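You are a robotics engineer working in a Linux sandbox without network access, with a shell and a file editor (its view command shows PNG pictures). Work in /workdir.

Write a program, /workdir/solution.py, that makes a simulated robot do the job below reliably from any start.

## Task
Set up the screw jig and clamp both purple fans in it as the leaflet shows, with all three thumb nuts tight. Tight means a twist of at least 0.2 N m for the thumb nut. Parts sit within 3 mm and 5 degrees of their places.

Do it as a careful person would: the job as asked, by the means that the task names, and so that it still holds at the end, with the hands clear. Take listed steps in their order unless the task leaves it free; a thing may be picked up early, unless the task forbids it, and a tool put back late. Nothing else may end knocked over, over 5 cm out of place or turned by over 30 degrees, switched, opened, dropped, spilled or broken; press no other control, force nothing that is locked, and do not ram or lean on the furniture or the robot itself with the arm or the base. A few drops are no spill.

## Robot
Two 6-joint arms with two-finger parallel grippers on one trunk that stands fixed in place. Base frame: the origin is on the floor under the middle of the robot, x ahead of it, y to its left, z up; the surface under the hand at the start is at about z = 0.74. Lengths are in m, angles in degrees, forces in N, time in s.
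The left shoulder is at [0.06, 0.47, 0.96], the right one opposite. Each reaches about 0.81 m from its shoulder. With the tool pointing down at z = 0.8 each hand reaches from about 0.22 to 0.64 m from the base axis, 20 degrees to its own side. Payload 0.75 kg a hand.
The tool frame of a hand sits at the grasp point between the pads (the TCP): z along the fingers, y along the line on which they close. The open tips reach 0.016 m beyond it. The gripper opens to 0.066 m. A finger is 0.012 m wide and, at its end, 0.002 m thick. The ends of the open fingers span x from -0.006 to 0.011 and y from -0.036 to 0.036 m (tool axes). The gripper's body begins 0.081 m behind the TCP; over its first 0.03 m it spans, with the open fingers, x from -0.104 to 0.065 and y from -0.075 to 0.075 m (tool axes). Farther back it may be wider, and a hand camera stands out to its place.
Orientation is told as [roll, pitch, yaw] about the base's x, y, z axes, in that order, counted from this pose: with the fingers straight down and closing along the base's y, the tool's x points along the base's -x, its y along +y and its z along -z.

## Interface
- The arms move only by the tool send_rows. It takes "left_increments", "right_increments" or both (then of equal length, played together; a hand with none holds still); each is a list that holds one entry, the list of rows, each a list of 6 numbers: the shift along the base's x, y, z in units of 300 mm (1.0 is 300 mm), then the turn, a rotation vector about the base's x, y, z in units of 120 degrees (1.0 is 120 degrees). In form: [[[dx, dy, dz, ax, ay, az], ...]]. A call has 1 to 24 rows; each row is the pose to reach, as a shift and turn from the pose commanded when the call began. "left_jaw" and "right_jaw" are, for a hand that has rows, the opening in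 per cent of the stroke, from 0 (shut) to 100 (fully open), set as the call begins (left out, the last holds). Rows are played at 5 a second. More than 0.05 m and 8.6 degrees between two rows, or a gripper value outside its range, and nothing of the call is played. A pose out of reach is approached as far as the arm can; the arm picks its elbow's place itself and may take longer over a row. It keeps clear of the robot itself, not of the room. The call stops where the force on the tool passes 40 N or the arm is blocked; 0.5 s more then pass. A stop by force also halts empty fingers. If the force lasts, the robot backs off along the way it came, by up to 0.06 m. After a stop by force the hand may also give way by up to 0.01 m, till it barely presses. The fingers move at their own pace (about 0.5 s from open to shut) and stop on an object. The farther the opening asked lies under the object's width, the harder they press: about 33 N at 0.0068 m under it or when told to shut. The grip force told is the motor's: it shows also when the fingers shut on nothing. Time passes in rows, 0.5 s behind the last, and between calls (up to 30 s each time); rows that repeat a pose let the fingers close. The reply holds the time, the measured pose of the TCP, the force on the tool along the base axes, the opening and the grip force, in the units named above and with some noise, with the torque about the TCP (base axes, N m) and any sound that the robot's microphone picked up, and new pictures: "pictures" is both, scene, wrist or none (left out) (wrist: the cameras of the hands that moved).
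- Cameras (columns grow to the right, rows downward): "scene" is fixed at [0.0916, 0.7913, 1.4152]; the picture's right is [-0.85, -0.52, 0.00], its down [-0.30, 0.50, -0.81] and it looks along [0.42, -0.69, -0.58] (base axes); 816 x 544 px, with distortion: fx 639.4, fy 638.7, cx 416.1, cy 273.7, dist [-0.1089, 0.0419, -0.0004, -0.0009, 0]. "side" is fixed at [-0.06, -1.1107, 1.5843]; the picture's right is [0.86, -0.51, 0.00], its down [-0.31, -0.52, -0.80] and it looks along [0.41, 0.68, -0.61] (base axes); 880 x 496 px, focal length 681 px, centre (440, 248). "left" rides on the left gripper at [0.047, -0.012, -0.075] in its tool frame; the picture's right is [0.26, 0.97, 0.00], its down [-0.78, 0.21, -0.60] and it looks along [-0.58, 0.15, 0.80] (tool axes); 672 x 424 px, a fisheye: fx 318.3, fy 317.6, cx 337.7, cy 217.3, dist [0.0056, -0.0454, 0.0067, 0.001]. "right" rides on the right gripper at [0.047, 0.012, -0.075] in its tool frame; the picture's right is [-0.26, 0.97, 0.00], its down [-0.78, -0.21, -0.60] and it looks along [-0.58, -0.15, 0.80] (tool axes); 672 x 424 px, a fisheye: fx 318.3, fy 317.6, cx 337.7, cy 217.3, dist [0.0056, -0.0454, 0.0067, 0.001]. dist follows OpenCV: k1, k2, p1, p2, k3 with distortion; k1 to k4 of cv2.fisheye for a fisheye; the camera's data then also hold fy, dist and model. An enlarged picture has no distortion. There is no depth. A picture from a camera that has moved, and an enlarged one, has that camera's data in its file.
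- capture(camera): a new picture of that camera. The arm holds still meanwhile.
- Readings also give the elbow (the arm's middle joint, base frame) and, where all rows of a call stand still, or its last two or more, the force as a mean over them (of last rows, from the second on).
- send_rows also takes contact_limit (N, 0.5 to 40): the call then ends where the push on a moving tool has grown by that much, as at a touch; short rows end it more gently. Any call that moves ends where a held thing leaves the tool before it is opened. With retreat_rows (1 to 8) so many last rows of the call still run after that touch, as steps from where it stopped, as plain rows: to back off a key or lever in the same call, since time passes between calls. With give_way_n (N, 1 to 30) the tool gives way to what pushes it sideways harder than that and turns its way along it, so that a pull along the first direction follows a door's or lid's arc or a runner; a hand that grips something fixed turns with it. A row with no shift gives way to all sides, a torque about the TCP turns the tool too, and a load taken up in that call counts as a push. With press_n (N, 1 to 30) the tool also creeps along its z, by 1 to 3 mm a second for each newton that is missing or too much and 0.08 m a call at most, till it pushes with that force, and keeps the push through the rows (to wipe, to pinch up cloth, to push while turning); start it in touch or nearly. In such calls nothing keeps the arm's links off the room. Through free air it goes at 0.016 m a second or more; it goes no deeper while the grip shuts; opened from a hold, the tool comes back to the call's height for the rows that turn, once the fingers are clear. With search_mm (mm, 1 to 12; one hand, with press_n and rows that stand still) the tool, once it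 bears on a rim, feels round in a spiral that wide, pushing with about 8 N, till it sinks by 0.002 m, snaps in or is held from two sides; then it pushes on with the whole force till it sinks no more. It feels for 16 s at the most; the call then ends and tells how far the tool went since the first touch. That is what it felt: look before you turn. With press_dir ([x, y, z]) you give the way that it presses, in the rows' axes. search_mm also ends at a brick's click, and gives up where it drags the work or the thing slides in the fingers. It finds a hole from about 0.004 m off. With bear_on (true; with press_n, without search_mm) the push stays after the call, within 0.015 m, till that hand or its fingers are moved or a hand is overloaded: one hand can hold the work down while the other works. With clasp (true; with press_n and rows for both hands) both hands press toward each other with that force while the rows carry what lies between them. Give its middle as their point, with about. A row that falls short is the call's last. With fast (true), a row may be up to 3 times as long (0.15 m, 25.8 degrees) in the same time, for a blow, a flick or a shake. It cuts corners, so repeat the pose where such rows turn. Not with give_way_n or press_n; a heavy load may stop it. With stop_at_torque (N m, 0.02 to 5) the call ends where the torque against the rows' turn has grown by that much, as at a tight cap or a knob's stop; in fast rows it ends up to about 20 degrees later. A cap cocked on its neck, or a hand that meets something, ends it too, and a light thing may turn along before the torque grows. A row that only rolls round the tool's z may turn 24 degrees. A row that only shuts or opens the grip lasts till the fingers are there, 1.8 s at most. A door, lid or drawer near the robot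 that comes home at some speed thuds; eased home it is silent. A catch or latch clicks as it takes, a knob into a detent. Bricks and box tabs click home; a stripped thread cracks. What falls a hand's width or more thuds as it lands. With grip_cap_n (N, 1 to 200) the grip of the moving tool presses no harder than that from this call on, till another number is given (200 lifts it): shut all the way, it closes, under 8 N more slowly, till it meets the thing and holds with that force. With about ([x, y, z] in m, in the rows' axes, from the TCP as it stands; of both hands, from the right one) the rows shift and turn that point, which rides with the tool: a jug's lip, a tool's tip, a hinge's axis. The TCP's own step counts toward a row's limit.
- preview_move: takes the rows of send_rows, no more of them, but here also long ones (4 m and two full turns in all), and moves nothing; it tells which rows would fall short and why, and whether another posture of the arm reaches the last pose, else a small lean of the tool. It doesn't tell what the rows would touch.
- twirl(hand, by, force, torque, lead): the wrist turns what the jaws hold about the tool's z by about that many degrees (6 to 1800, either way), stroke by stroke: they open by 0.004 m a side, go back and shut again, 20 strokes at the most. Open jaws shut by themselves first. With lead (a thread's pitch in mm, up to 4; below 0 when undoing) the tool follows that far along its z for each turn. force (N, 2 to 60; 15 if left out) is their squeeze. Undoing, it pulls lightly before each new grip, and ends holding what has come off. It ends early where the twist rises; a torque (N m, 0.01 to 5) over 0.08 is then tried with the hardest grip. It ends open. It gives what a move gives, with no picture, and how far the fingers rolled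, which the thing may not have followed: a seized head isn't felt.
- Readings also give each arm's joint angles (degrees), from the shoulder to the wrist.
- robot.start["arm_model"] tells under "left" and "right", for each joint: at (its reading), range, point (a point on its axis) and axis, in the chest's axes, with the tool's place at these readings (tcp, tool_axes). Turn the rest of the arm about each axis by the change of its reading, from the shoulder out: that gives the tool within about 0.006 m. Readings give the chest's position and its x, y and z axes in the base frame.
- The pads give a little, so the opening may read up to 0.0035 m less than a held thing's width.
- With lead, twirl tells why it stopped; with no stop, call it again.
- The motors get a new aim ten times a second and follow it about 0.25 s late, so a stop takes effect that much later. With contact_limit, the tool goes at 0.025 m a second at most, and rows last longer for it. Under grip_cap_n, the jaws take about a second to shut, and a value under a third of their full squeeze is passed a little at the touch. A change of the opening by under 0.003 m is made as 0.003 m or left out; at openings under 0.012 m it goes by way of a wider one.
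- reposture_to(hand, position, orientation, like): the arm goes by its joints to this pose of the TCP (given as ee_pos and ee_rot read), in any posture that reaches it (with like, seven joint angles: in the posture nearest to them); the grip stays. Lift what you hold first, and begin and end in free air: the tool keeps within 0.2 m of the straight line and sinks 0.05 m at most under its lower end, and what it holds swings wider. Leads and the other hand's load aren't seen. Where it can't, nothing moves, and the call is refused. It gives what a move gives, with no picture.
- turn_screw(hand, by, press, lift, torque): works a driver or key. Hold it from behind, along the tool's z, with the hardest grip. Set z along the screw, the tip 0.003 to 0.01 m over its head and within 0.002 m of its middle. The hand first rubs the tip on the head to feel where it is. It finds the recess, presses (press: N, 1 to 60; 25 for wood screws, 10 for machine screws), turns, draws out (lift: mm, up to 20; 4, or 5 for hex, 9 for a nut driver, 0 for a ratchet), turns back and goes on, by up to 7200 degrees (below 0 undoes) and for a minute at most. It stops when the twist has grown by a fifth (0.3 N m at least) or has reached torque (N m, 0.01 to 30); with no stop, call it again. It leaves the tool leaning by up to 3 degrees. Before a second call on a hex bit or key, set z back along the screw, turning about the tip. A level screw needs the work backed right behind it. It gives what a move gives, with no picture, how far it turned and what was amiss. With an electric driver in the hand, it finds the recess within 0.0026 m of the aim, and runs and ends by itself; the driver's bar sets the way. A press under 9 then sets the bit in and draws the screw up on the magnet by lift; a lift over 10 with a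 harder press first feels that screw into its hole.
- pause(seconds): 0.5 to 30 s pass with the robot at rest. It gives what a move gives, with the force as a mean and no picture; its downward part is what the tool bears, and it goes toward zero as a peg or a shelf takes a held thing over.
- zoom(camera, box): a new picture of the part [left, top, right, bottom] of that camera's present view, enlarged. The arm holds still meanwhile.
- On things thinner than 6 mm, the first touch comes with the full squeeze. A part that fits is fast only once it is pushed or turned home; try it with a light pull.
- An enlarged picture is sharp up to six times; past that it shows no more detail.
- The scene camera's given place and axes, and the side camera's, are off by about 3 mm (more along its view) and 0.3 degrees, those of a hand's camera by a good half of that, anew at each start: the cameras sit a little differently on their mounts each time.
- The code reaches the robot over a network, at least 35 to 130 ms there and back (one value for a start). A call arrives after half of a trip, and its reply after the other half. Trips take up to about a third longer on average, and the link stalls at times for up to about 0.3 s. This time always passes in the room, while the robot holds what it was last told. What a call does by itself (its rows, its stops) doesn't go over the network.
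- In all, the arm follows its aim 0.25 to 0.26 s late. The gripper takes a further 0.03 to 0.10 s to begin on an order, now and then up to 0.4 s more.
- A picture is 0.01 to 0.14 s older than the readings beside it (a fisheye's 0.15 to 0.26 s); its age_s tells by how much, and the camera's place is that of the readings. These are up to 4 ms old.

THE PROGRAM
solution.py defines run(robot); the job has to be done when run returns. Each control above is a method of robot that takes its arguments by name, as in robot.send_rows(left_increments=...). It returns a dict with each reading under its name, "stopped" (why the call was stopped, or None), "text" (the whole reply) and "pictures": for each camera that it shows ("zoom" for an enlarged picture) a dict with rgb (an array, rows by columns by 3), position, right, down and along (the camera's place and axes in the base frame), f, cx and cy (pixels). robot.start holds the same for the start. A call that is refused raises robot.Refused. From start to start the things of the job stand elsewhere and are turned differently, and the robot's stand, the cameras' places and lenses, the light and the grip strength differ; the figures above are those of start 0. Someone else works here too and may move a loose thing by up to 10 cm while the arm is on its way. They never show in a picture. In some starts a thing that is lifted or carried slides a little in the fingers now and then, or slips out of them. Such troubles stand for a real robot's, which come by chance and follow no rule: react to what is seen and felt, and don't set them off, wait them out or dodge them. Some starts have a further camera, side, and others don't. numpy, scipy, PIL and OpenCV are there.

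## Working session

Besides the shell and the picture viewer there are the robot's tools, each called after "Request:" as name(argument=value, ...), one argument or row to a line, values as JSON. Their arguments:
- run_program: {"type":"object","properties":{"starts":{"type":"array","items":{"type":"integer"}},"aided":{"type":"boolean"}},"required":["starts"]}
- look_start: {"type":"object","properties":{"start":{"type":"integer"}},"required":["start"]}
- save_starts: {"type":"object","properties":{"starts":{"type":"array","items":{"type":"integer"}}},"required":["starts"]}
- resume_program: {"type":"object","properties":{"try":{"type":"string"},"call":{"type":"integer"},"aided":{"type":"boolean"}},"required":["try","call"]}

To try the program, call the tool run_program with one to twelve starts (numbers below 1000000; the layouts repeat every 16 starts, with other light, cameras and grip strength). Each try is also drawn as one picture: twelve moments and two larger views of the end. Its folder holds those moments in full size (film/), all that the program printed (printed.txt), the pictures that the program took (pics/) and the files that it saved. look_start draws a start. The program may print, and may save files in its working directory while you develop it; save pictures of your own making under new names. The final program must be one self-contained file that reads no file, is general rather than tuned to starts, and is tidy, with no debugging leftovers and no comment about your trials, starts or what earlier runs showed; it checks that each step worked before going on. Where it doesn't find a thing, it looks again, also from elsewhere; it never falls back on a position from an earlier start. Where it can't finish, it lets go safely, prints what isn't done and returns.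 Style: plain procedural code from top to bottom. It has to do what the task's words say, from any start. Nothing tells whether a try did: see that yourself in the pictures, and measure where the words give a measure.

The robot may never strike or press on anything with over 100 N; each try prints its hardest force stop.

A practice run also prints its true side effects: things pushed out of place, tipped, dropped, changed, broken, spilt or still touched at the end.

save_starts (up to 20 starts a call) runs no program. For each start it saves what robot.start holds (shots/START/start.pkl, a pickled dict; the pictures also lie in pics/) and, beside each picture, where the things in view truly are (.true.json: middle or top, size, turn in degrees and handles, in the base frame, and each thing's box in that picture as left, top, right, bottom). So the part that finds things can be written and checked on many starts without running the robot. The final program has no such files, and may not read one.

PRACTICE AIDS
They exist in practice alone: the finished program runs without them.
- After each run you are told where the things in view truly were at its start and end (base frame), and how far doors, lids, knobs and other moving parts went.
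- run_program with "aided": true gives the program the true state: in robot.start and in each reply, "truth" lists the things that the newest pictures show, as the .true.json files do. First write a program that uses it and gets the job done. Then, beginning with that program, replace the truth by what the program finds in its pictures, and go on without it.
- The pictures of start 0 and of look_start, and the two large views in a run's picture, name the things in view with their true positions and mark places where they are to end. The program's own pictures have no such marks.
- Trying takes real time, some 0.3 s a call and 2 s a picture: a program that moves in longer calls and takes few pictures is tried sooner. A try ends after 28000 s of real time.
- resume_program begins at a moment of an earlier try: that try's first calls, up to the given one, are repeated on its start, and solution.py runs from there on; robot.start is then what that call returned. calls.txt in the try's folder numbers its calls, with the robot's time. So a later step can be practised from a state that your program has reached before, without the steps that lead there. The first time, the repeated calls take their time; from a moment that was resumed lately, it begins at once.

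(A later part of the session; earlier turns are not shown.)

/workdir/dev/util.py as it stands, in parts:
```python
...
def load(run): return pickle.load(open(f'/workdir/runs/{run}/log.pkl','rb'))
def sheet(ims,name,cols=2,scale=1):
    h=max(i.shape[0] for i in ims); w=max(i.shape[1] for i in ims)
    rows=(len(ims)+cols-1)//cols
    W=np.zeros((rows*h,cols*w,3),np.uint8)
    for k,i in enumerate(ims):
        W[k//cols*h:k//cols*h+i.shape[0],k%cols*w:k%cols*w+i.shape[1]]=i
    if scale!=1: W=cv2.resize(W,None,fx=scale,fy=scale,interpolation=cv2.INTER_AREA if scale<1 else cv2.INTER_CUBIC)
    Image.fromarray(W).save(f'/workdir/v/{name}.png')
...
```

```bash
cd /workdir; ls -la dev; ls runs; cat dev/kin.py dev/cam.py dev/base.py dev/util.py
```

```text
total 556
drwxr-xr-x 2 agent agent   4096 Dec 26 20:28 .
drwxr-xr-x 8 agent agent   4096 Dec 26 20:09 ..
-rw-r--r-- 1 agent agent   1251 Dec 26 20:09 base.py
-rw-r--r-- 1 agent agent   1675 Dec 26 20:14 cam.py
-rw-r--r-- 1 agent agent   1578 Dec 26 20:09 e2.py
-rw-r--r-- 1 agent agent   1725 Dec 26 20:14 e3.py
-rw-r--r-- 1 agent agent   1235 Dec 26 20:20 e4.py
-rw-r--r-- 1 agent agent   1233 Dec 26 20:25 e5.py
-rw-r--r-- 1 agent agent   2315 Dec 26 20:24 kin.py
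-rw-r--r-- 1 agent agent   3332 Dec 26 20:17 m1.py
-rw-r--r-- 1 agent agent 480805 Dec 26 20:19 m2.pkl
-rw-r--r-- 1 agent agent   1344 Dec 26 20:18 m2.py
-rw-r--r-- 1 agent agent    699 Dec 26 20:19 m3.py
-rw-r--r-- 1 agent agent    753 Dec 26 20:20 m4.py
-rw-r--r-- 1 agent agent    679 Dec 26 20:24 m5.py
-rw-r--r-- 1 agent agent    543 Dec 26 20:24 m6.py
-rw-r--r-- 1 agent agent    858 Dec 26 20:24 m7.py
-rw-r--r-- 1 agent agent    660 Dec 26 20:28 m8.py
-rw-r--r-- 1 agent agent    387 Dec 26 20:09 t1.py
-rw-r--r-- 1 agent agent   1580 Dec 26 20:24 util.py
-rw-r--r-- 1 agent agent   7674 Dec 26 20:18 vis0.py
002_start0
003_start0
004_start0
004_start16
005_start12
006_start0
006_start3
007_start0
import numpy as np
from scipy.spatial.transform import Rotation as Rot
R0=np.diag([-1.,1,-1])
SH={'left':np.array([0.06,0.47,0.96]),'right':np.array([0.06,-0.47,0.96])}
def rx(a): c,s=np.cos(a),np.sin(a); return np.array([[1,0,0],[0,c,-s],[0,s,c]])
def ry(a): c,s=np.cos(a),np.sin(a); return np.array([[c,0,s],[0,1,0],[-s,0,c]])
def rz(a): c,s=np.cos(a),np.sin(a); return np.array([[c,-s,0],[s,c,0],[0,0,1]])
TOOL=np.array([[0,0,1.],[0,1,0],[-1,0,0]])   # tool axes in last link frame
L3=0.2
def fk(h,q,full=False):
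    """q: waist (about +z), shoulder, elbow(viperx), roll, pitch, roll  [rad]"""
    R=rz(q[0]); P=[SH[h],SH[h]]; A=[np.array([0,0,1.]),R[:,1]]
    R=R@ry(q[1]); p=SH[h]+R@[0.05955,0,0.3]; P.append(p); A.append(R[:,1])
    R=R@ry(q[2]); p=p+R@[0.3,0,0]; P.append(p); A.append(R[:,0])
    R=R@rx(q[3]); P.append(p); A.append(R[:,1])
    R=R@ry(q[4]); P.append(p); A.append(R[:,0])
    R=R@rx(q[5]); t=p+R@[L3,0,0]
    if full: return t,R@TOOL,np.array(P),np.array(A)
    return t,R@TOOL
LU=np.hypot(0.05955,0.3); AU=np.arctan2(0.05955,0.3)
def ik(h,p,R):
    w=p-R[:,2]*L3-SH[h]; r=np.hypot(w[0],w[1]); d=np.hypot(r,w[2])
    c=(d*d-LU*LU-0.09)/(2*LU*0.3)
    if c>1: return None
    b=np.arccos(c); q0=np.arctan2(w[1],w[0])
    q1=np.arctan2(r,w[2])-np.arctan2(0.3*np.sin(b),LU+0.3*np.cos(b))-AU
    q2=b+AU-np.pi/2
    M=(rz(q0)@ry(q1+q2)).T@R@TOOL.T
    q4=np.arccos(np.clip(M[0,0],-1,1)); q3=np.arctan2(M[1,0],-M[2,0]); q5=np.arctan2(M[0,1],M[0,2])
    return np.array([q0,q1,q2,q3,q4,q5])
def q_of(h,a):
    a=np.radians(a); s=-1 if h=='left' else 1
    return np.array([s*a[0],a[1],a[3]-np.pi/2,s*a[4],a[5],s*a[6]])
def rd(r,h):
    return np.array(r[h+'_ee_pos']), Rot.from_euler('xyz',r[h+'_ee_rot'],degrees=True).as_matrix()@R0
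def ori(yaw,tilt): return Rot.from_euler('yz',[-tilt,yaw],degrees=True).as_matrix()@R0
def jac(h,q):
    t,R,P,A=fk(h,q,True)
    return np.vstack([np.cross(A,t-P).T,A.T])
def qread(r,h):
    q=q_of(h,r[h+'_joint angles']); p,R=rd(r,h)
    t,Q,P,A=fk(h,q,True); J=jac(h,q)
    Je=np.zeros((3,6)); Je[:,:2]=np.cross(A[:2],P[2]-P[:2]).T
    a=np.radians(0.04)
    M=np.vstack([J[:3]/1e-4,J[3:]/a,Je/1e-4,np.eye(6)/a])
    y=np.r_[(p-t)/1e-4,Rot.from_matrix(R@Q.T).as_rotvec()/a,(r[h+'_elbow']-P[2])/1e-4,np.zeros(6)]
    return q+np.linalg.lstsq(M,y,rcond=None)[0]
import cv2
def campose(pic):
    R=np.array([pic['right'],pic['down'],pic['along']]).T
    U,_,V=np.linalg.svd(R)
    return np.array(pic['position'],float),U@V
def proj_cam(pic,X):
    X=np.asarray(X,float)
    x,y,z=X[...,0],X[...,1],X[...,2]
    m=pic.get('model')
    if m=='fisheye':
        r=np.hypot(x,y)+1e-12; t=np.arctan2(r,z); k=pic['dist']; t2=t*t
        s=t*(1+t2*(k[0]+t2*(k[1]+t2*(k[2]+t2*k[3]))))/r
        u,v=x*s,y*s
    else:
        u,v=x/z,y/z
        if m=='radial':
            k=pic['dist']; r2=u*u+v*v; s=1+r2*(k[0]+r2*(k[1]+r2*k[4]))
            u,v=u*s+2*k[2]*u*v+k[3]*(r2+2*u*u),v*s+k[2]*(r2+2*v*v)+2*k[3]*u*v
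    return np.stack([u*pic['f']+pic['cx'],v*pic.get('fy',pic['f'])+pic['cy']],-1)
def proj(pic,X,pose=None):
    p,R=pose or campose(pic)
    return proj_cam(pic,(np.asarray(X,float)-p)@R)
def rays_cam(pic,uv):
    uv=np.asarray(uv,float)
    u=(uv[...,0]-pic['cx'])/pic['f']; v=(uv[...,1]-pic['cy'])/pic.get('fy',pic['f'])
    m=pic.get('model')
    if m=='fisheye':
        d=np.hypot(u,v)+1e-12; t=d.copy(); k=pic['dist']
        for _ in range(12):
            t2=t*t; t=d/(1+t2*(k[0]+t2*(k[1]+t2*(k[2]+t2*k[3]))))
        return np.stack([u/d*np.sin(t),v/d*np.sin(t),np.cos(t)],-1)
    x,y=u,v
    if m=='radial':
        k=pic['dist']
        for _ in range(10):
            r2=x*x+y*y; s=1+r2*(k[0]+r2*(k[1]+r2*k[4]))
            x,y=(u-2*k[2]*x*y-k[3]*(r2+2*x*x))/s,(v-k[2]*(r2+2*y*y)-2*k[3]*x*y)/s
    r=np.stack([x,y,np.ones_like(x)],-1)
    return r/np.linalg.norm(r,axis=-1,keepdims=True)
def onplane(pic,uv,z,pose=None):
    p,R=pose or campose(pic)
    d=rays_cam(pic,uv)@R.T
    return p+d*((z-p[2])/d[...,2])[...,None]
import pickle, time
LOG=[]
cmd={}
RB=[None]
def log(tag,r):
    d={k:v for k,v in r.items() if k!='pictures'}
    d['pics']={c:{a:b for a,b in p.items()} for c,p in r.get('pictures',{}).items()}
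    d['tag']=tag; d['cmd']={h:[c.copy() for c in cmd[h]] for h in cmd}
    LOG.append(d)
def move(h,p,R,tag='',pics=None,hold=0,step=0.04,**kw):
    robot=RB[0]
    p=np.array(p,float)
    dp=p-cmd[h][0]; dr=Rot.from_matrix(R@cmd[h][1].T).as_rotvec(degrees=True)
    n=int(max(1,np.ceil(np.linalg.norm(dp)/step),np.ceil(np.linalg.norm(dr)/8)))
    if n+hold>24:
        move(h,cmd[h][0]+dp/2,Rot.from_rotvec(dr/2,degrees=True).as_matrix()@cmd[h][1],'via')
        return move(h,p,R,tag,pics,hold,step,**kw)
    rows=[list(dp*(i+1)/n/0.3)+list(dr*(i+1)/n/120) for i in range(n)]
    rows+= [rows[-1]]*hold
    if pics: kw['pictures']=pics
    r=robot.send_rows(**{h+'_increments':[rows]},**kw)
    cmd[h]=[p,R]
    log((tag,h),r)
    if r['stopped']: print('STOP',tag,r['text'])
    return r
def run(robot):
    RB[0]=robot
    for h in ('left','right'): cmd[h]=[rd(robot.start,h)[0],R0.copy()]
    log(('start',''),robot.start)
    t=time.time()
    try: job(robot)
    finally:
        pickle.dump(LOG,open('log.pkl','wb')); print('real',t,time.time()-t)
import pickle, numpy as np, cv2
from PIL import Image
def load(run): return pickle.load(open(f'/workdir/runs/{run}/log.pkl','rb'))
def sheet(ims,name,cols=2,scale=1):
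    h=max(i.shape[0] for i in ims); w=max(i.shape[1] for i in ims)
    rows=(len(ims)+cols-1)//cols
    W=np.zeros((rows*h,cols*w,3),np.uint8)
    for k,i in enumerate(ims):
        W[k//cols*h:k//cols*h+i.shape[0],k%cols*w:k%cols*w+i.shape[1]]=i
    if scale!=1: W=cv2.resize(W,None,fx=scale,fy=scale,interpolation=cv2.INTER_AREA if scale<1 else cv2.INTER_CUBIC)
    Image.fromarray(W).save(f'/workdir/v/{name}.png')
def plot(series,w=520,h=300,title='',dots=False):
    im=np.full((h,w,3),255,np.uint8); cols=[(200,0,0),(0,0,220),(0,150,0),(200,120,0),(150,0,150),(0,150,150)]
    xs=np.concatenate([s[0] for s in series]); ys=np.concatenate([s[1] for s in series])
    x0,x1,y0,y1=xs.min(),xs.max()+1e-9,ys.min(),ys.max()+1e-9
    f=lambda x,y:np.c_[45+(np.array(x)-x0)/(x1-x0)*(w-55),h-20-(np.array(y)-y0)/(y1-y0)*(h-40)].astype(np.int32)
    for v in np.linspace(y0,y1,5):
        p=f([x0,x1],[v,v]); cv2.line(im,tuple(map(int,p[0])),tuple(map(int,p[1])),(225,225,225)); cv2.putText(im,'%.2f'%v,(0,int(p[0][1])),0,0.38,(0,0,0))
    cv2.putText(im,'%.2f'%x0,(40,h-4),0,0.38,(0,0,0)); cv2.putText(im,'%.2f'%x1,(w-45,h-4),0,0.38,(0,0,0)); cv2.putText(im,title,(60,12),0,0.45,(0,0,0))
    for k,s in enumerate(series):
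        P=f(s[0],s[1])
        if not dots: cv2.polylines(im,[P],False,cols[k%6],1,cv2.LINE_AA)
        for p in P: cv2.circle(im,tuple(map(int,p)),2 if dots else 1,cols[k%6],-1)
    return im
```

```bash
cd /workdir; cat dev/vis0.py; ls start0 start0/pics; ls shots/0 shots/0/pics
```

```text
from scipy import ndimage
def T(R=None,p=(0,0,0)):
    M=np.eye(4)
    if R is not None: M[:3,:3]=R
    M[:3,3]=p
    return M
def inv(M): return T(M[:3,:3].T,-M[:3,:3].T@M[:3,3])
def app(M,X): return np.asarray(X,float)@M[:3,:3].T+M[:3,3]
def expm(d): return T(Rot.from_rotvec(d[3:]).as_matrix(),d[:3])
def logm(M): return np.r_[M[:3,3],Rot.from_matrix(M[:3,:3]).as_rotvec()]
def camT(pic): p,R=campose(pic); return T(R,p)
def seg(a,b,step,kind):
    a,b=np.array(a,float),np.array(b,float); n=max(2,int(np.linalg.norm(b-a)/step))
    s=(np.arange(n)+0.5)/n
    return np.c_[a+s[:,None]*(b-a),np.tile((b-a)/np.linalg.norm(b-a),(n,1)),np.full(n,kind)]
def ring(c,r,n,kind):
    a=(np.arange(n)+0.5)*2*np.pi/n; z=np.zeros(n)
    return np.c_[c[0]+r*np.cos(a),c[1]+r*np.sin(a),c[2]+z,-np.sin(a),np.cos(a),z,z+kind]
def flanks(c,r,z0,z1,eye,n):
    d=eye[:2]-c[:2]; D=np.linalg.norm(d); a=np.arctan2(d[1],d[0]); b=np.arccos(min(1,r/D)); out=[]
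    for s in (1,-1):
        x,y=c[0]+r*np.cos(a+s*b),c[1]+r*np.sin(a+s*b)
        out.append(seg([x,y,z0],[x,y,z1],(z1-z0)/n*0.999,0)*[1,1,1,s,s,s,1])
    return np.vstack(out)
PG=dict(W=145,D=125,h1=24.8,h2=99.2,hy=92.2,hr=6.4,cx=62,cy=55,cr=45.5,ox=0.5,lw=18,ly0=-87.5,sx=118,sy=-61.5,d1=38,d2=86,tx=75,ty=-96.5,my=55,ry=69,sr=4,dr=3,rr=2,sh=59,mh=67,rh=50,dh=13)
def plate_edges(eye,g=PG):
    E=[]; W,D=g['W'],g['D']; eye=eye*1000
    cs=[(-W,-D,0),(W,-D,0),(W,D,0),(-W,D,0)]
    for i in range(4): 
        a,b=np.array(cs[i]),np.array(cs[(i+1)%4]); E.append(seg(a,b,np.linalg.norm(b-a)/50.5,0))
    for s in (1,-1):
        for x in (g['h1'],g['h2']): E.append(ring((s*x,g['hy'],0),g['hr'],16,0))
        c=s*g['cx']+g['ox']
        E.append(ring((c,g['cy'],0),g['cr'],60,1))
        for t in (1,-1): E.append(seg((c+t*g['lw'],g['ly0']+2,0),(c+t*g['lw'],10,0),(8-g['ly0'])/22.5,1))
        E.append(seg((c-g['lw']+2,g['ly0'],0),(c+g['lw']-2,g['ly0'],0),(2*g['lw']-4)/8.5,1))
        E.append(flanks(np.array([s*g['sx'],g['sy']]),g['sr'],3,38,eye,10))
        for x,y in ((g['d1'],g['sy']),(g['d2'],g['sy']),(g['tx'],g['ty'])): E.append(flanks(np.array([s*x,y]),g['dr'],2,10,eye,3))
    E.append(flanks(np.array([0,g['my']]),g['sr'],3,46,eye,12)); E.append(flanks(np.array([0,g['ry']]),g['rr'],3,46,eye,12))
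    E=np.vstack(E); E[:,:3]/=1000
    return E
def prep(pic):
    if 'img' in pic: return
    pic['img']=pic['rgb'].astype(np.float32)
    g=pic['img'].mean(2)
    pic['noise']=float(np.median(np.abs(cv2.Laplacian(g,cv2.CV_32F))[g>20]))/0.67/4.47+0.3
def edge_maps(pic,blur):
    prep(pic); key=('maps',blur)
    if key in pic: return pic[key]
    if 'resp' not in pic:
        im=cv2.GaussianBlur(pic['img'],(0,0),1.0)
        gx=cv2.Sobel(im,cv2.CV_32F,1,0)/8; gy=cv2.Sobel(im,cv2.CV_32F,0,1)/8
        a,b,c=(gx*gx).mean(2),(gx*gy).mean(2),(gy*gy).mean(2)
        mag=np.sqrt(np.hypot(a-c,2*b)); th=0.5*np.arctan2(2*b,a-c)
        g=im.mean(2); xx=cv2.Sobel(g,cv2.CV_32F,2,0)/4; yy=cv2.Sobel(g,cv2.CV_32F,0,2)/4; xy=cv2.Sobel(g,cv2.CV_32F,1,1)/4
        lam=np.maximum((xx+yy)/2+np.hypot((xx-yy)/2,xy)-0.6*mag,0); ph=0.5*np.arctan2(2*xy,xx-yy)
        pic['resp']=[m*m/(m*m+k*k)*np.maximum(np.cos(2*(t-o*np.pi/8)),0)**2 for m,t,k in ((mag,th,4+pic['noise']),(lam,ph,2+pic['noise'])) for o in range(8)]
    out=[]
    for r in pic['resp']:
        r=r.astype(np.float32)
        if blur>1:
            k=2*int(blur*0.7)+1; r=cv2.GaussianBlur(cv2.dilate(r,np.ones((k,k),np.uint8)),(0,0),blur*0.6)
        out.append(r-0.7*cv2.blur(r,(int(6*blur)+15,)*2))
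    pic[key]=np.array(out); return pic[key]
def project_edges(pic,M,E,B):
    """M object->camera, B (6,k) basis of twists in the object frame."""
    X=E[:,:3]; Xc=app(M,X); uv=proj_cam(pic,Xc)
    t=proj_cam(pic,app(M,X+1e-4*E[:,3:6]))-uv; tl=np.linalg.norm(t,axis=1); t/=tl[:,None]+1e-12
    J=np.stack([(proj_cam(pic,app(M,X+1e-4*(b[:3]+np.cross(b[3:],X))))-uv)/1e-4 for b in B.T],-1)
    H,W=pic['rgb'].shape[:2]
    ok=(uv[:,0]>3)&(uv[:,0]<W-4)&(uv[:,1]>3)&(uv[:,1]<H-4)&(Xc[:,2]>0.45*np.linalg.norm(Xc,axis=1))
    return uv,np.c_[-t[:,1],t[:,0]],J,ok
def coarse(pic,M,edges,B,rng,n=1500):
    z=np.zeros(B.shape[1]); C=np.eye(len(z)); M0=M
    for it in range(9):
        M=M0@expm(B@z); E=edges(inv(M)[:3,3])
        uv,nn,J,ok=project_edges(pic,M,E,B)
        if ok.sum()<8: return M,0
        idx=np.flatnonzero(ok); idx=idx[::len(idx)//300+1]
        uv,nn,J,E=uv[idx],nn[idx],J[idx],E[idx]
        spread=np.sqrt(np.median(np.einsum('ia,iak,kl,ibl,ib->i',nn,J,C,J,nn)))
        blur=1 if spread<2.5 else 3 if spread<7 else 7
        maps=edge_maps(pic,blur); H,W=maps.shape[1:]
        o=np.round(np.arctan2(nn[:,1],nn[:,0])/(np.pi/8)).astype(int)%8+8*E[:,6].astype(int)
        D=rng.standard_normal((n,len(z)))@np.linalg.cholesky(C).T; D[0]=0
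        u=np.clip(np.rint(uv[:,0]+D@J[:,0].T).astype(int),0,W-1); v=np.clip(np.rint(uv[:,1]+D@J[:,1].T).astype(int),0,H-1)
        sc=maps[o,v,u].mean(1)-0.002*((z+D)**2).sum(1)
        best=np.argsort(-sc)[:n//50]; d=D[best]-D[best[0]]
        z=z+D[best[:3]].mean(0) if it>3 else z+D[best[0]]; C=d.T@d/len(d)*0.8+C*0.05
    return M0@expm(B@z),sc.max()
def measure(pic,uv,nn,kind,reach):
    prep(pic); L=int(2*reach)+8
    s=np.arange(-L,L+1)*0.5; prof=0
    for k in (-1,0,1):
        P=(uv[:,None]+s[None,:,None]*nn[:,None]+k*np.c_[nn[:,1],-nn[:,0]][:,None]).astype(np.float32)
        prof=prof+cv2.remap(pic['img'],P[...,0],P[...,1],cv2.INTER_LINEAR,borderMode=cv2.BORDER_REPLICATE)/3
    g=np.sqrt((ndimage.gaussian_filter1d(prof,1.4,1,order=1)**2).mean(2))*2
    lum=prof.mean(2)
    r=ndimage.gaussian_filter1d(lum,2.0,1,order=2)*6-np.abs(ndimage.gaussian_filter1d(lum,2.0,1,order=1))*1.0
    g=np.where(kind[:,None]==1,r,g)
    peak=np.zeros(g.shape,bool); peak[:,6:-6]=(g[:,6:-6]>=g[:,5:-7])&(g[:,6:-6]>g[:,7:-5])&(g[:,6:-6]>0.8*pic['noise']+0.7)
    sc=np.where(peak,np.sqrt(np.maximum(g,0))*np.exp(-0.5*(s/reach)**2*2),0)
    j=np.clip(sc.argmax(1),1,2*L-1); i=np.arange(len(j))
    a,b,c=g[i,j-1],g[i,j],g[i,j+1]
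    return s[j]+0.25*(a-c)/np.minimum(a-2*b+c,-1e-6),np.where(sc.max(1)>0,b*b/(b*b+(3*pic['noise']+2)**2),0)
def refine(pics,M,edges,B,M0=None,reaches=(5,4,3,2,2,2)):
    M0=M if M0 is None else M0; z=np.linalg.lstsq(B,logm(inv(M0)@M),rcond=None)[0]
    for reach in reaches:
        M=M0@expm(B@z); E=edges(inv(M)[:3,3]); A=[];y=[];w=[];meas=[]
        for pic in pics:
            uv,nn,J,ok=project_edges(pic,M,E,B)
            if ok.sum()==0: meas.append(None); continue
            d,c=measure(pic,uv[ok],nn[ok],E[ok,6],reach)
            A.append(np.einsum('ia,iak->ik',nn[ok],J[ok])); y.append(d); w.append(c); meas.append((np.flatnonzero(ok),uv[ok],nn[ok],d,c))
        A=np.vstack(A); y=np.concatenate(y); w=np.concatenate(w); dz=np.zeros(len(z))
        for sc in (reach/2,reach/3,reach/4,reach/4):
            ww=w/(1+((y-A@dz)/sc)**2)**2/1.0
            Hs=A.T@(A*ww[:,None])+np.eye(len(z)); dz=np.linalg.solve(Hs,A.T@(ww*y)-z)
        z=z+dz
    res=y-A@dz; good=(np.abs(res)<0.8)&(w>0.1)
    return M0@expm(B@z),dict(share=good.mean(),n=good.sum(),rms=np.sqrt((res[good]**2).mean()),cov=B@np.linalg.inv(Hs)@B.T,meas=meas)
def twist_basis(F,sp,sr):
    """twists about the origin and axes of frame F (given in the object frame)"""
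    R,p=F[:3,:3],F[:3,3]; B=np.zeros((6,6)); B[:3,:3]=R*sp; B[3:,3:]=R*np.radians(sr); B[:3,3:]=np.cross(p,B[3:,3:].T).T
    return B
def draw(pic,M,E,im=None,k=1):
    im=cv2.resize(pic['rgb'],None,fx=k,fy=k,interpolation=cv2.INTER_CUBIC) if im is None else im
    uv,nn,J,ok=project_edges(pic,M,E,np.eye(6)[:,:1])
    for (u,v) in (uv[ok]+0.5)*k-0.5: cv2.circle(im,(int(u*16),int(v*16)),8,(255,0,0),-1,cv2.LINE_AA,4)
    return im
start0:
pics

start0/pics:
000_left.json
000_left.png
000_right.json
000_right.png
000_scene.json
000_scene.png
000_side.json
000_side.png
shots/0:
pics
start.pkl

shots/0/pics:
000_left.json
000_left.png
000_left.true.json
000_right.json
000_right.png
000_right.true.json
000_scene.json
000_scene.png
000_scene.true.json
000_side.json
000_side.png
000_side.true.json
```

View /workdir/start0/pics/000_scene.png

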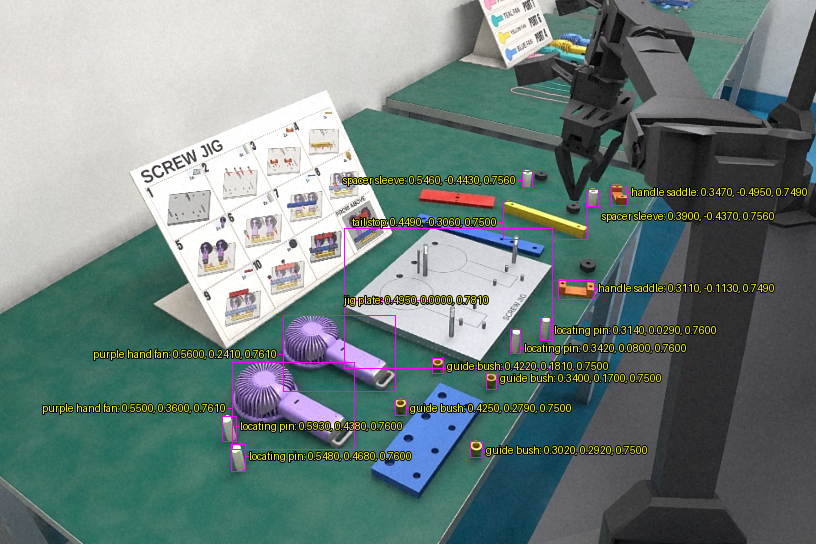

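View /workdir/start0/pics/000_side.png

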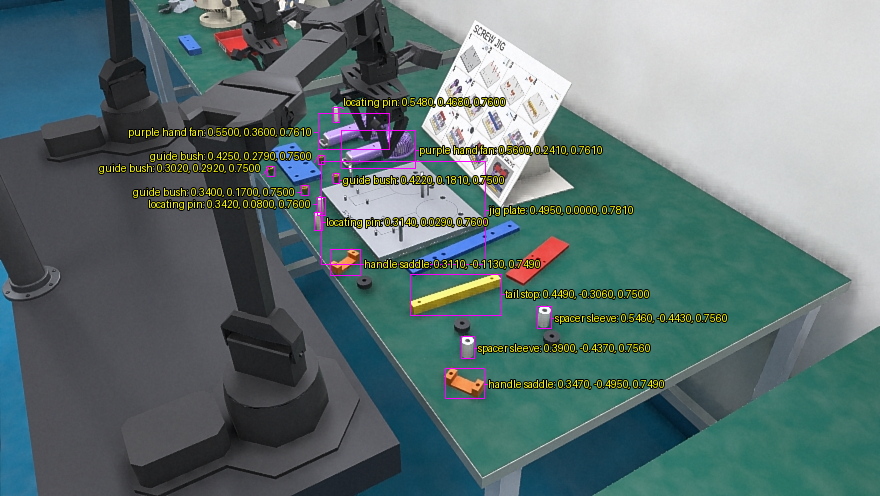

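```bash
cd /workdir; ls v; cat dev/e3.py; python -c "
import json
print(json.dumps(json.load(open('shots/0/pics/000_side.true.json')))[:3000])"
```

```text
a.png
b.png
c.png
d.png
m0.png
m1.png
m2.png
m2.txt
m3.png
def job(robot):
    S=robot.start['pictures']
    def zoomat(cam,X,half,tag):
        pic=S[cam]; uv=proj(pic,X); H,W=pic['rgb'].shape[:2]
        w=max(W/12,half*pic['f']/np.linalg.norm(X-pic['position'])); hh=w*H/W
        u=np.clip(uv[0],w,W-w); v=np.clip(uv[1],hh,H-hh)
        log((tag,cam),robot.zoom(camera=cam,box=[int(u-w),int(v-hh),int(u+w),int(v+hh)]))
    move('left',[0.25,0.45,1.10],ori(0,0)); move('right',[0.22,-0.45,1.10],ori(0,0))
    log(('cap',''),robot.capture(camera='scene'))
    c=np.array([0.445,0.05,0.76])
    for cam in ('scene','side'):
        zoomat(cam,c,0.2,'plate')
        for d in ([0.07,0.06,0],[0.07,-0.06,0],[-0.06,0.07,0],[-0.06,-0.07,0]): zoomat(cam,c+d,0.05,'platez')
    pic=S['scene']
    for uv,half in (((292,275),0.14),((255,298),0.05),((335,250),0.05),((235,255),0.08),((286,188),0.07),((222,212),0.05),((305,229),0.05),((372,220),0.05),((500,337),0.05),((455,410),0.1),((530,455),0.1),((570,370),0.1)):
        zoomat('scene',onplane(pic,np.array(uv),0.75),half,'part')
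    P=np.array([0.5,0.15,1.0])
    d=P-pic['position']; d/=np.linalg.norm(d)
    z=np.cross(d,[0,0,1.]); z/=np.linalg.norm(z)
    if z[0]<0: z=-z
    for k in range(3):
        if k==0: x=d; y=np.cross(z,x)
        if k==1: y=-d; x=np.cross(y,z)
        if k==2: y=d; x=np.cross(y,z)
        R=np.array([x,y,z]).T
        print(k,np.degrees(ik('left',P,R)))
        if k==2: move('left',P,np.array([d,np.cross(z,d),z]).T)
        r=move('left',P,R,hold=3)
        zoomat('scene',P-z*0.1,0.2,'grip'); zoomat('scene',P-z*0.03,0.08,'grip')
        if k==0:
            r=move('left',P,R,hold=5,left_jaw=25,pics='wrist'); zoomat('scene',P-z*0.03,0.08,'grip')
            r=move('left',P,R,hold=5,left_jaw=100)
{"time_s": 0.0, "things": [{"name": "jig plate", "centre": [0.495, 0.0, 0.781], "size": [0.29, 0.25, 0.083], "yaw": -90.0, "tilt": 0, "foot_top_z": [0.74, 0.823], "box": [321, 161, 485, 264]}, {"name": "locating pin", "centre": [0.548, 0.468, 0.76], "size": [0.012, 0.012, 0.04], "yaw": 149.0, "tilt": 0, "foot_top_z": [0.74, 0.78], "box": [333, 107, 339, 122]}, {"name": "guide bush", "centre": [0.34, 0.17, 0.75], "size": [0.015, 0.015, 0.02], "yaw": 151.0, "tilt": 0, "foot_top_z": [0.74, 0.759], "box": [301, 185, 308, 195]}, {"name": "locating pin", "centre": [0.314, 0.029, 0.76], "size": [0.012, 0.012, 0.04], "yaw": -155.0, "tilt": 0, "foot_top_z": [0.74, 0.78], "box": [314, 212, 322, 230]}, {"name": "guide bush", "centre": [0.425, 0.279, 0.75], "size": [0.015, 0.015, 0.02], "yaw": 39.0, "tilt": 0, "foot_top_z": [0.74, 0.759], "box": [318, 155, 324, 164]}, {"name": "locating pin", "centre": [0.593, 0.438, 0.76], "size": [0.012, 0.012, 0.04], "yaw": 56.0, "tilt": 0, "foot_top_z": [0.74, 0.78]}, {"name": "guide bush", "centre": [0.302, 0.292, 0.75], "size": [0.015, 0.015, 0.02], "yaw":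 91.0, "tilt": 0, "foot_top_z": [0.74, 0.759], "box": [267, 166, 274, 176]}, {"name": "locating pin", "centre": [0.342, 0.08, 0.76], "size": [0.012, 0.012, 0.04], "yaw": -16.0, "tilt": 0, "foot_top_z": [0.74, 0.78], "box": [317, 197, 325, 215]}, {"name": "guide bush", "centre": [0.422, 0.181, 0.75], "size": [0.015, 0.015, 0.02], "yaw": -6.0, "tilt": 0, "foot_top_z": [0.74, 0.759], "box": [333, 173, 339, 183]}, {"name": "handle saddle", "centre": [0.311, -0.113, 0.749], "size": [0.06, 0.022, 0.018], "yaw": 21.0, "tilt": 0, "foot_top_z": [0.74, 0.758], "box": [330, 249, 360, 275]}, {"name": "purple hand fan", "centre": [0.56, 0.241, 0.761], "size": [0.092, 0.189, 0.042], "yaw": -91.0, "tilt": 4, "foot_top_z": [0.733, 0.789], "handles": [[0.524, 0.242, 0.756]], "box": [341, 130, 415, 168]}, {"name": "spacer sleeve", "centre": [0.39, -0.437, 0.756], "size": [0.018, 0.018, 0.032], "yaw": -13.0, "tilt": 0, "foot_top_z": [0.74, 0.772], "box": [461, 336, 474, 358]}, {"name": "handle saddle", "centre": [0.347, -0.495, 0.749], "size": [0.06, 0.022, 0.018], "yaw": 120.0, "tilt": 0, "foot_top_z": [0.74, 0.758], "box": [445, 368, 484, 398]}, {"name": "purple hand fan", "centre": [0.55, 0.36, 0.761], "size": [0.092, 0.189, 0.042], "yaw": -90.0, "tilt": 4, "foot_top_z": [0.733, 0.789], "handles": [[0.514, 0.36, 0.756]], "box": [318, 113, 389, 149]}, {"name": "spacer sleeve", "centre": [0.546, -0.443, 0.756], "size": [0.018, 0.018, 0.032], "yaw": 153.0, "tilt": 0, "foot_top_z": [0.74, 0.772], "box": [537, 306, 551, 328]}, {"name": "tail stop", "centre": [0.449, -0.306, 0.75], "size": [0.18, 0.016, 0.02], "yaw": -5.0, "tilt": 0, "foot_top_z": [0.74, 0.76], "box": [410, 274, 501, 315]}]}
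```

```bash
cd /workdir; ls runs/002_start0 runs/002_start0/pics runs/003_start0/pics runs/005_start12/pics | head -120
```

```text
runs/002_start0:
calls.txt
film
film.png
leaf_a.png
leaf_all.png
leaf_b.png
leaf_c.png
leaf_d.png
leaf_e.png
leaf_f.png
leaf_left.png
pics
plate.png
plate_left.png
printed.txt
solution.py

runs/002_start0/pics:
000_left.json
000_left.png
000_right.json
000_right.png
000_scene.json
000_scene.png
000_side.json
000_side.png
001_zoom.json
001_zoom.png
002_zoom.json
002_zoom.png
003_zoom.json
003_zoom.png
004_zoom.json
004_zoom.png
005_zoom.json
005_zoom.png
006_zoom.json
006_zoom.png
007_zoom.json
007_zoom.png
008_zoom.json
008_zoom.png
009_zoom.json
009_zoom.png
010_zoom.json
010_zoom.png

runs/003_start0/pics:
000_left.json
000_left.png
000_right.json
000_right.png
000_scene.json
000_scene.png
000_side.json
000_side.png
002_left.json
002_left.png
058_left.json
058_left.png
059_left.json
059_left.png
060_left.json
060_left.png
061_left.json
061_left.png
063_left.json
063_left.png
064_left.json
064_left.png

runs/005_start12/pics:
000_left.json
000_left.png
000_right.json
000_right.png
000_scene.json
000_scene.png
000_side.json
000_side.png
003_scene.json
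003_scene.png
004_zoom.json
004_zoom.png
005_zoom.json
005_zoom.png
006_zoom.json
006_zoom.png
007_zoom.json
007_zoom.png
008_zoom.json
008_zoom.png
009_zoom.json
009_zoom.png
010_zoom.json
010_zoom.png
011_zoom.json
011_zoom.png
012_zoom.json
012_zoom.png
013_zoom.json
013_zoom.png
014_zoom.json
014_zoom.png
015_zoom.json
015_zoom.png
016_zoom.json
016_zoom.png
017_zoom.json
017_zoom.png
018_zoom.json
018_zoom.png
019_zoom.json
019_zoom.png
020_zoom.json
020_zoom.png
021_zoom.json
021_zoom.png
022_zoom.json
```

```bash
cd /workdir; cat > /tmp/a.py <<'E'
exec(open('dev/util.py').read())
ims=[np.array(Image.open(f'runs/002_start0/leaf_{k}.png').convert('RGB')) for k in 'abcdef']
sheet(ims,'a',2,1)
L=load('005_start12')
ims=[list(l['pics'].values())[0]['rgb'] for l in L if l['tag'][0]=='part']
sheet(ims,'b',3,0.7)
ims=[list(l['pics'].values())[0]['rgb'] for l in L if l['tag'][0]=='grip']
sheet(ims,'c',3,0.7)
E
python /tmp/a.py
```

```text
(no output)
```

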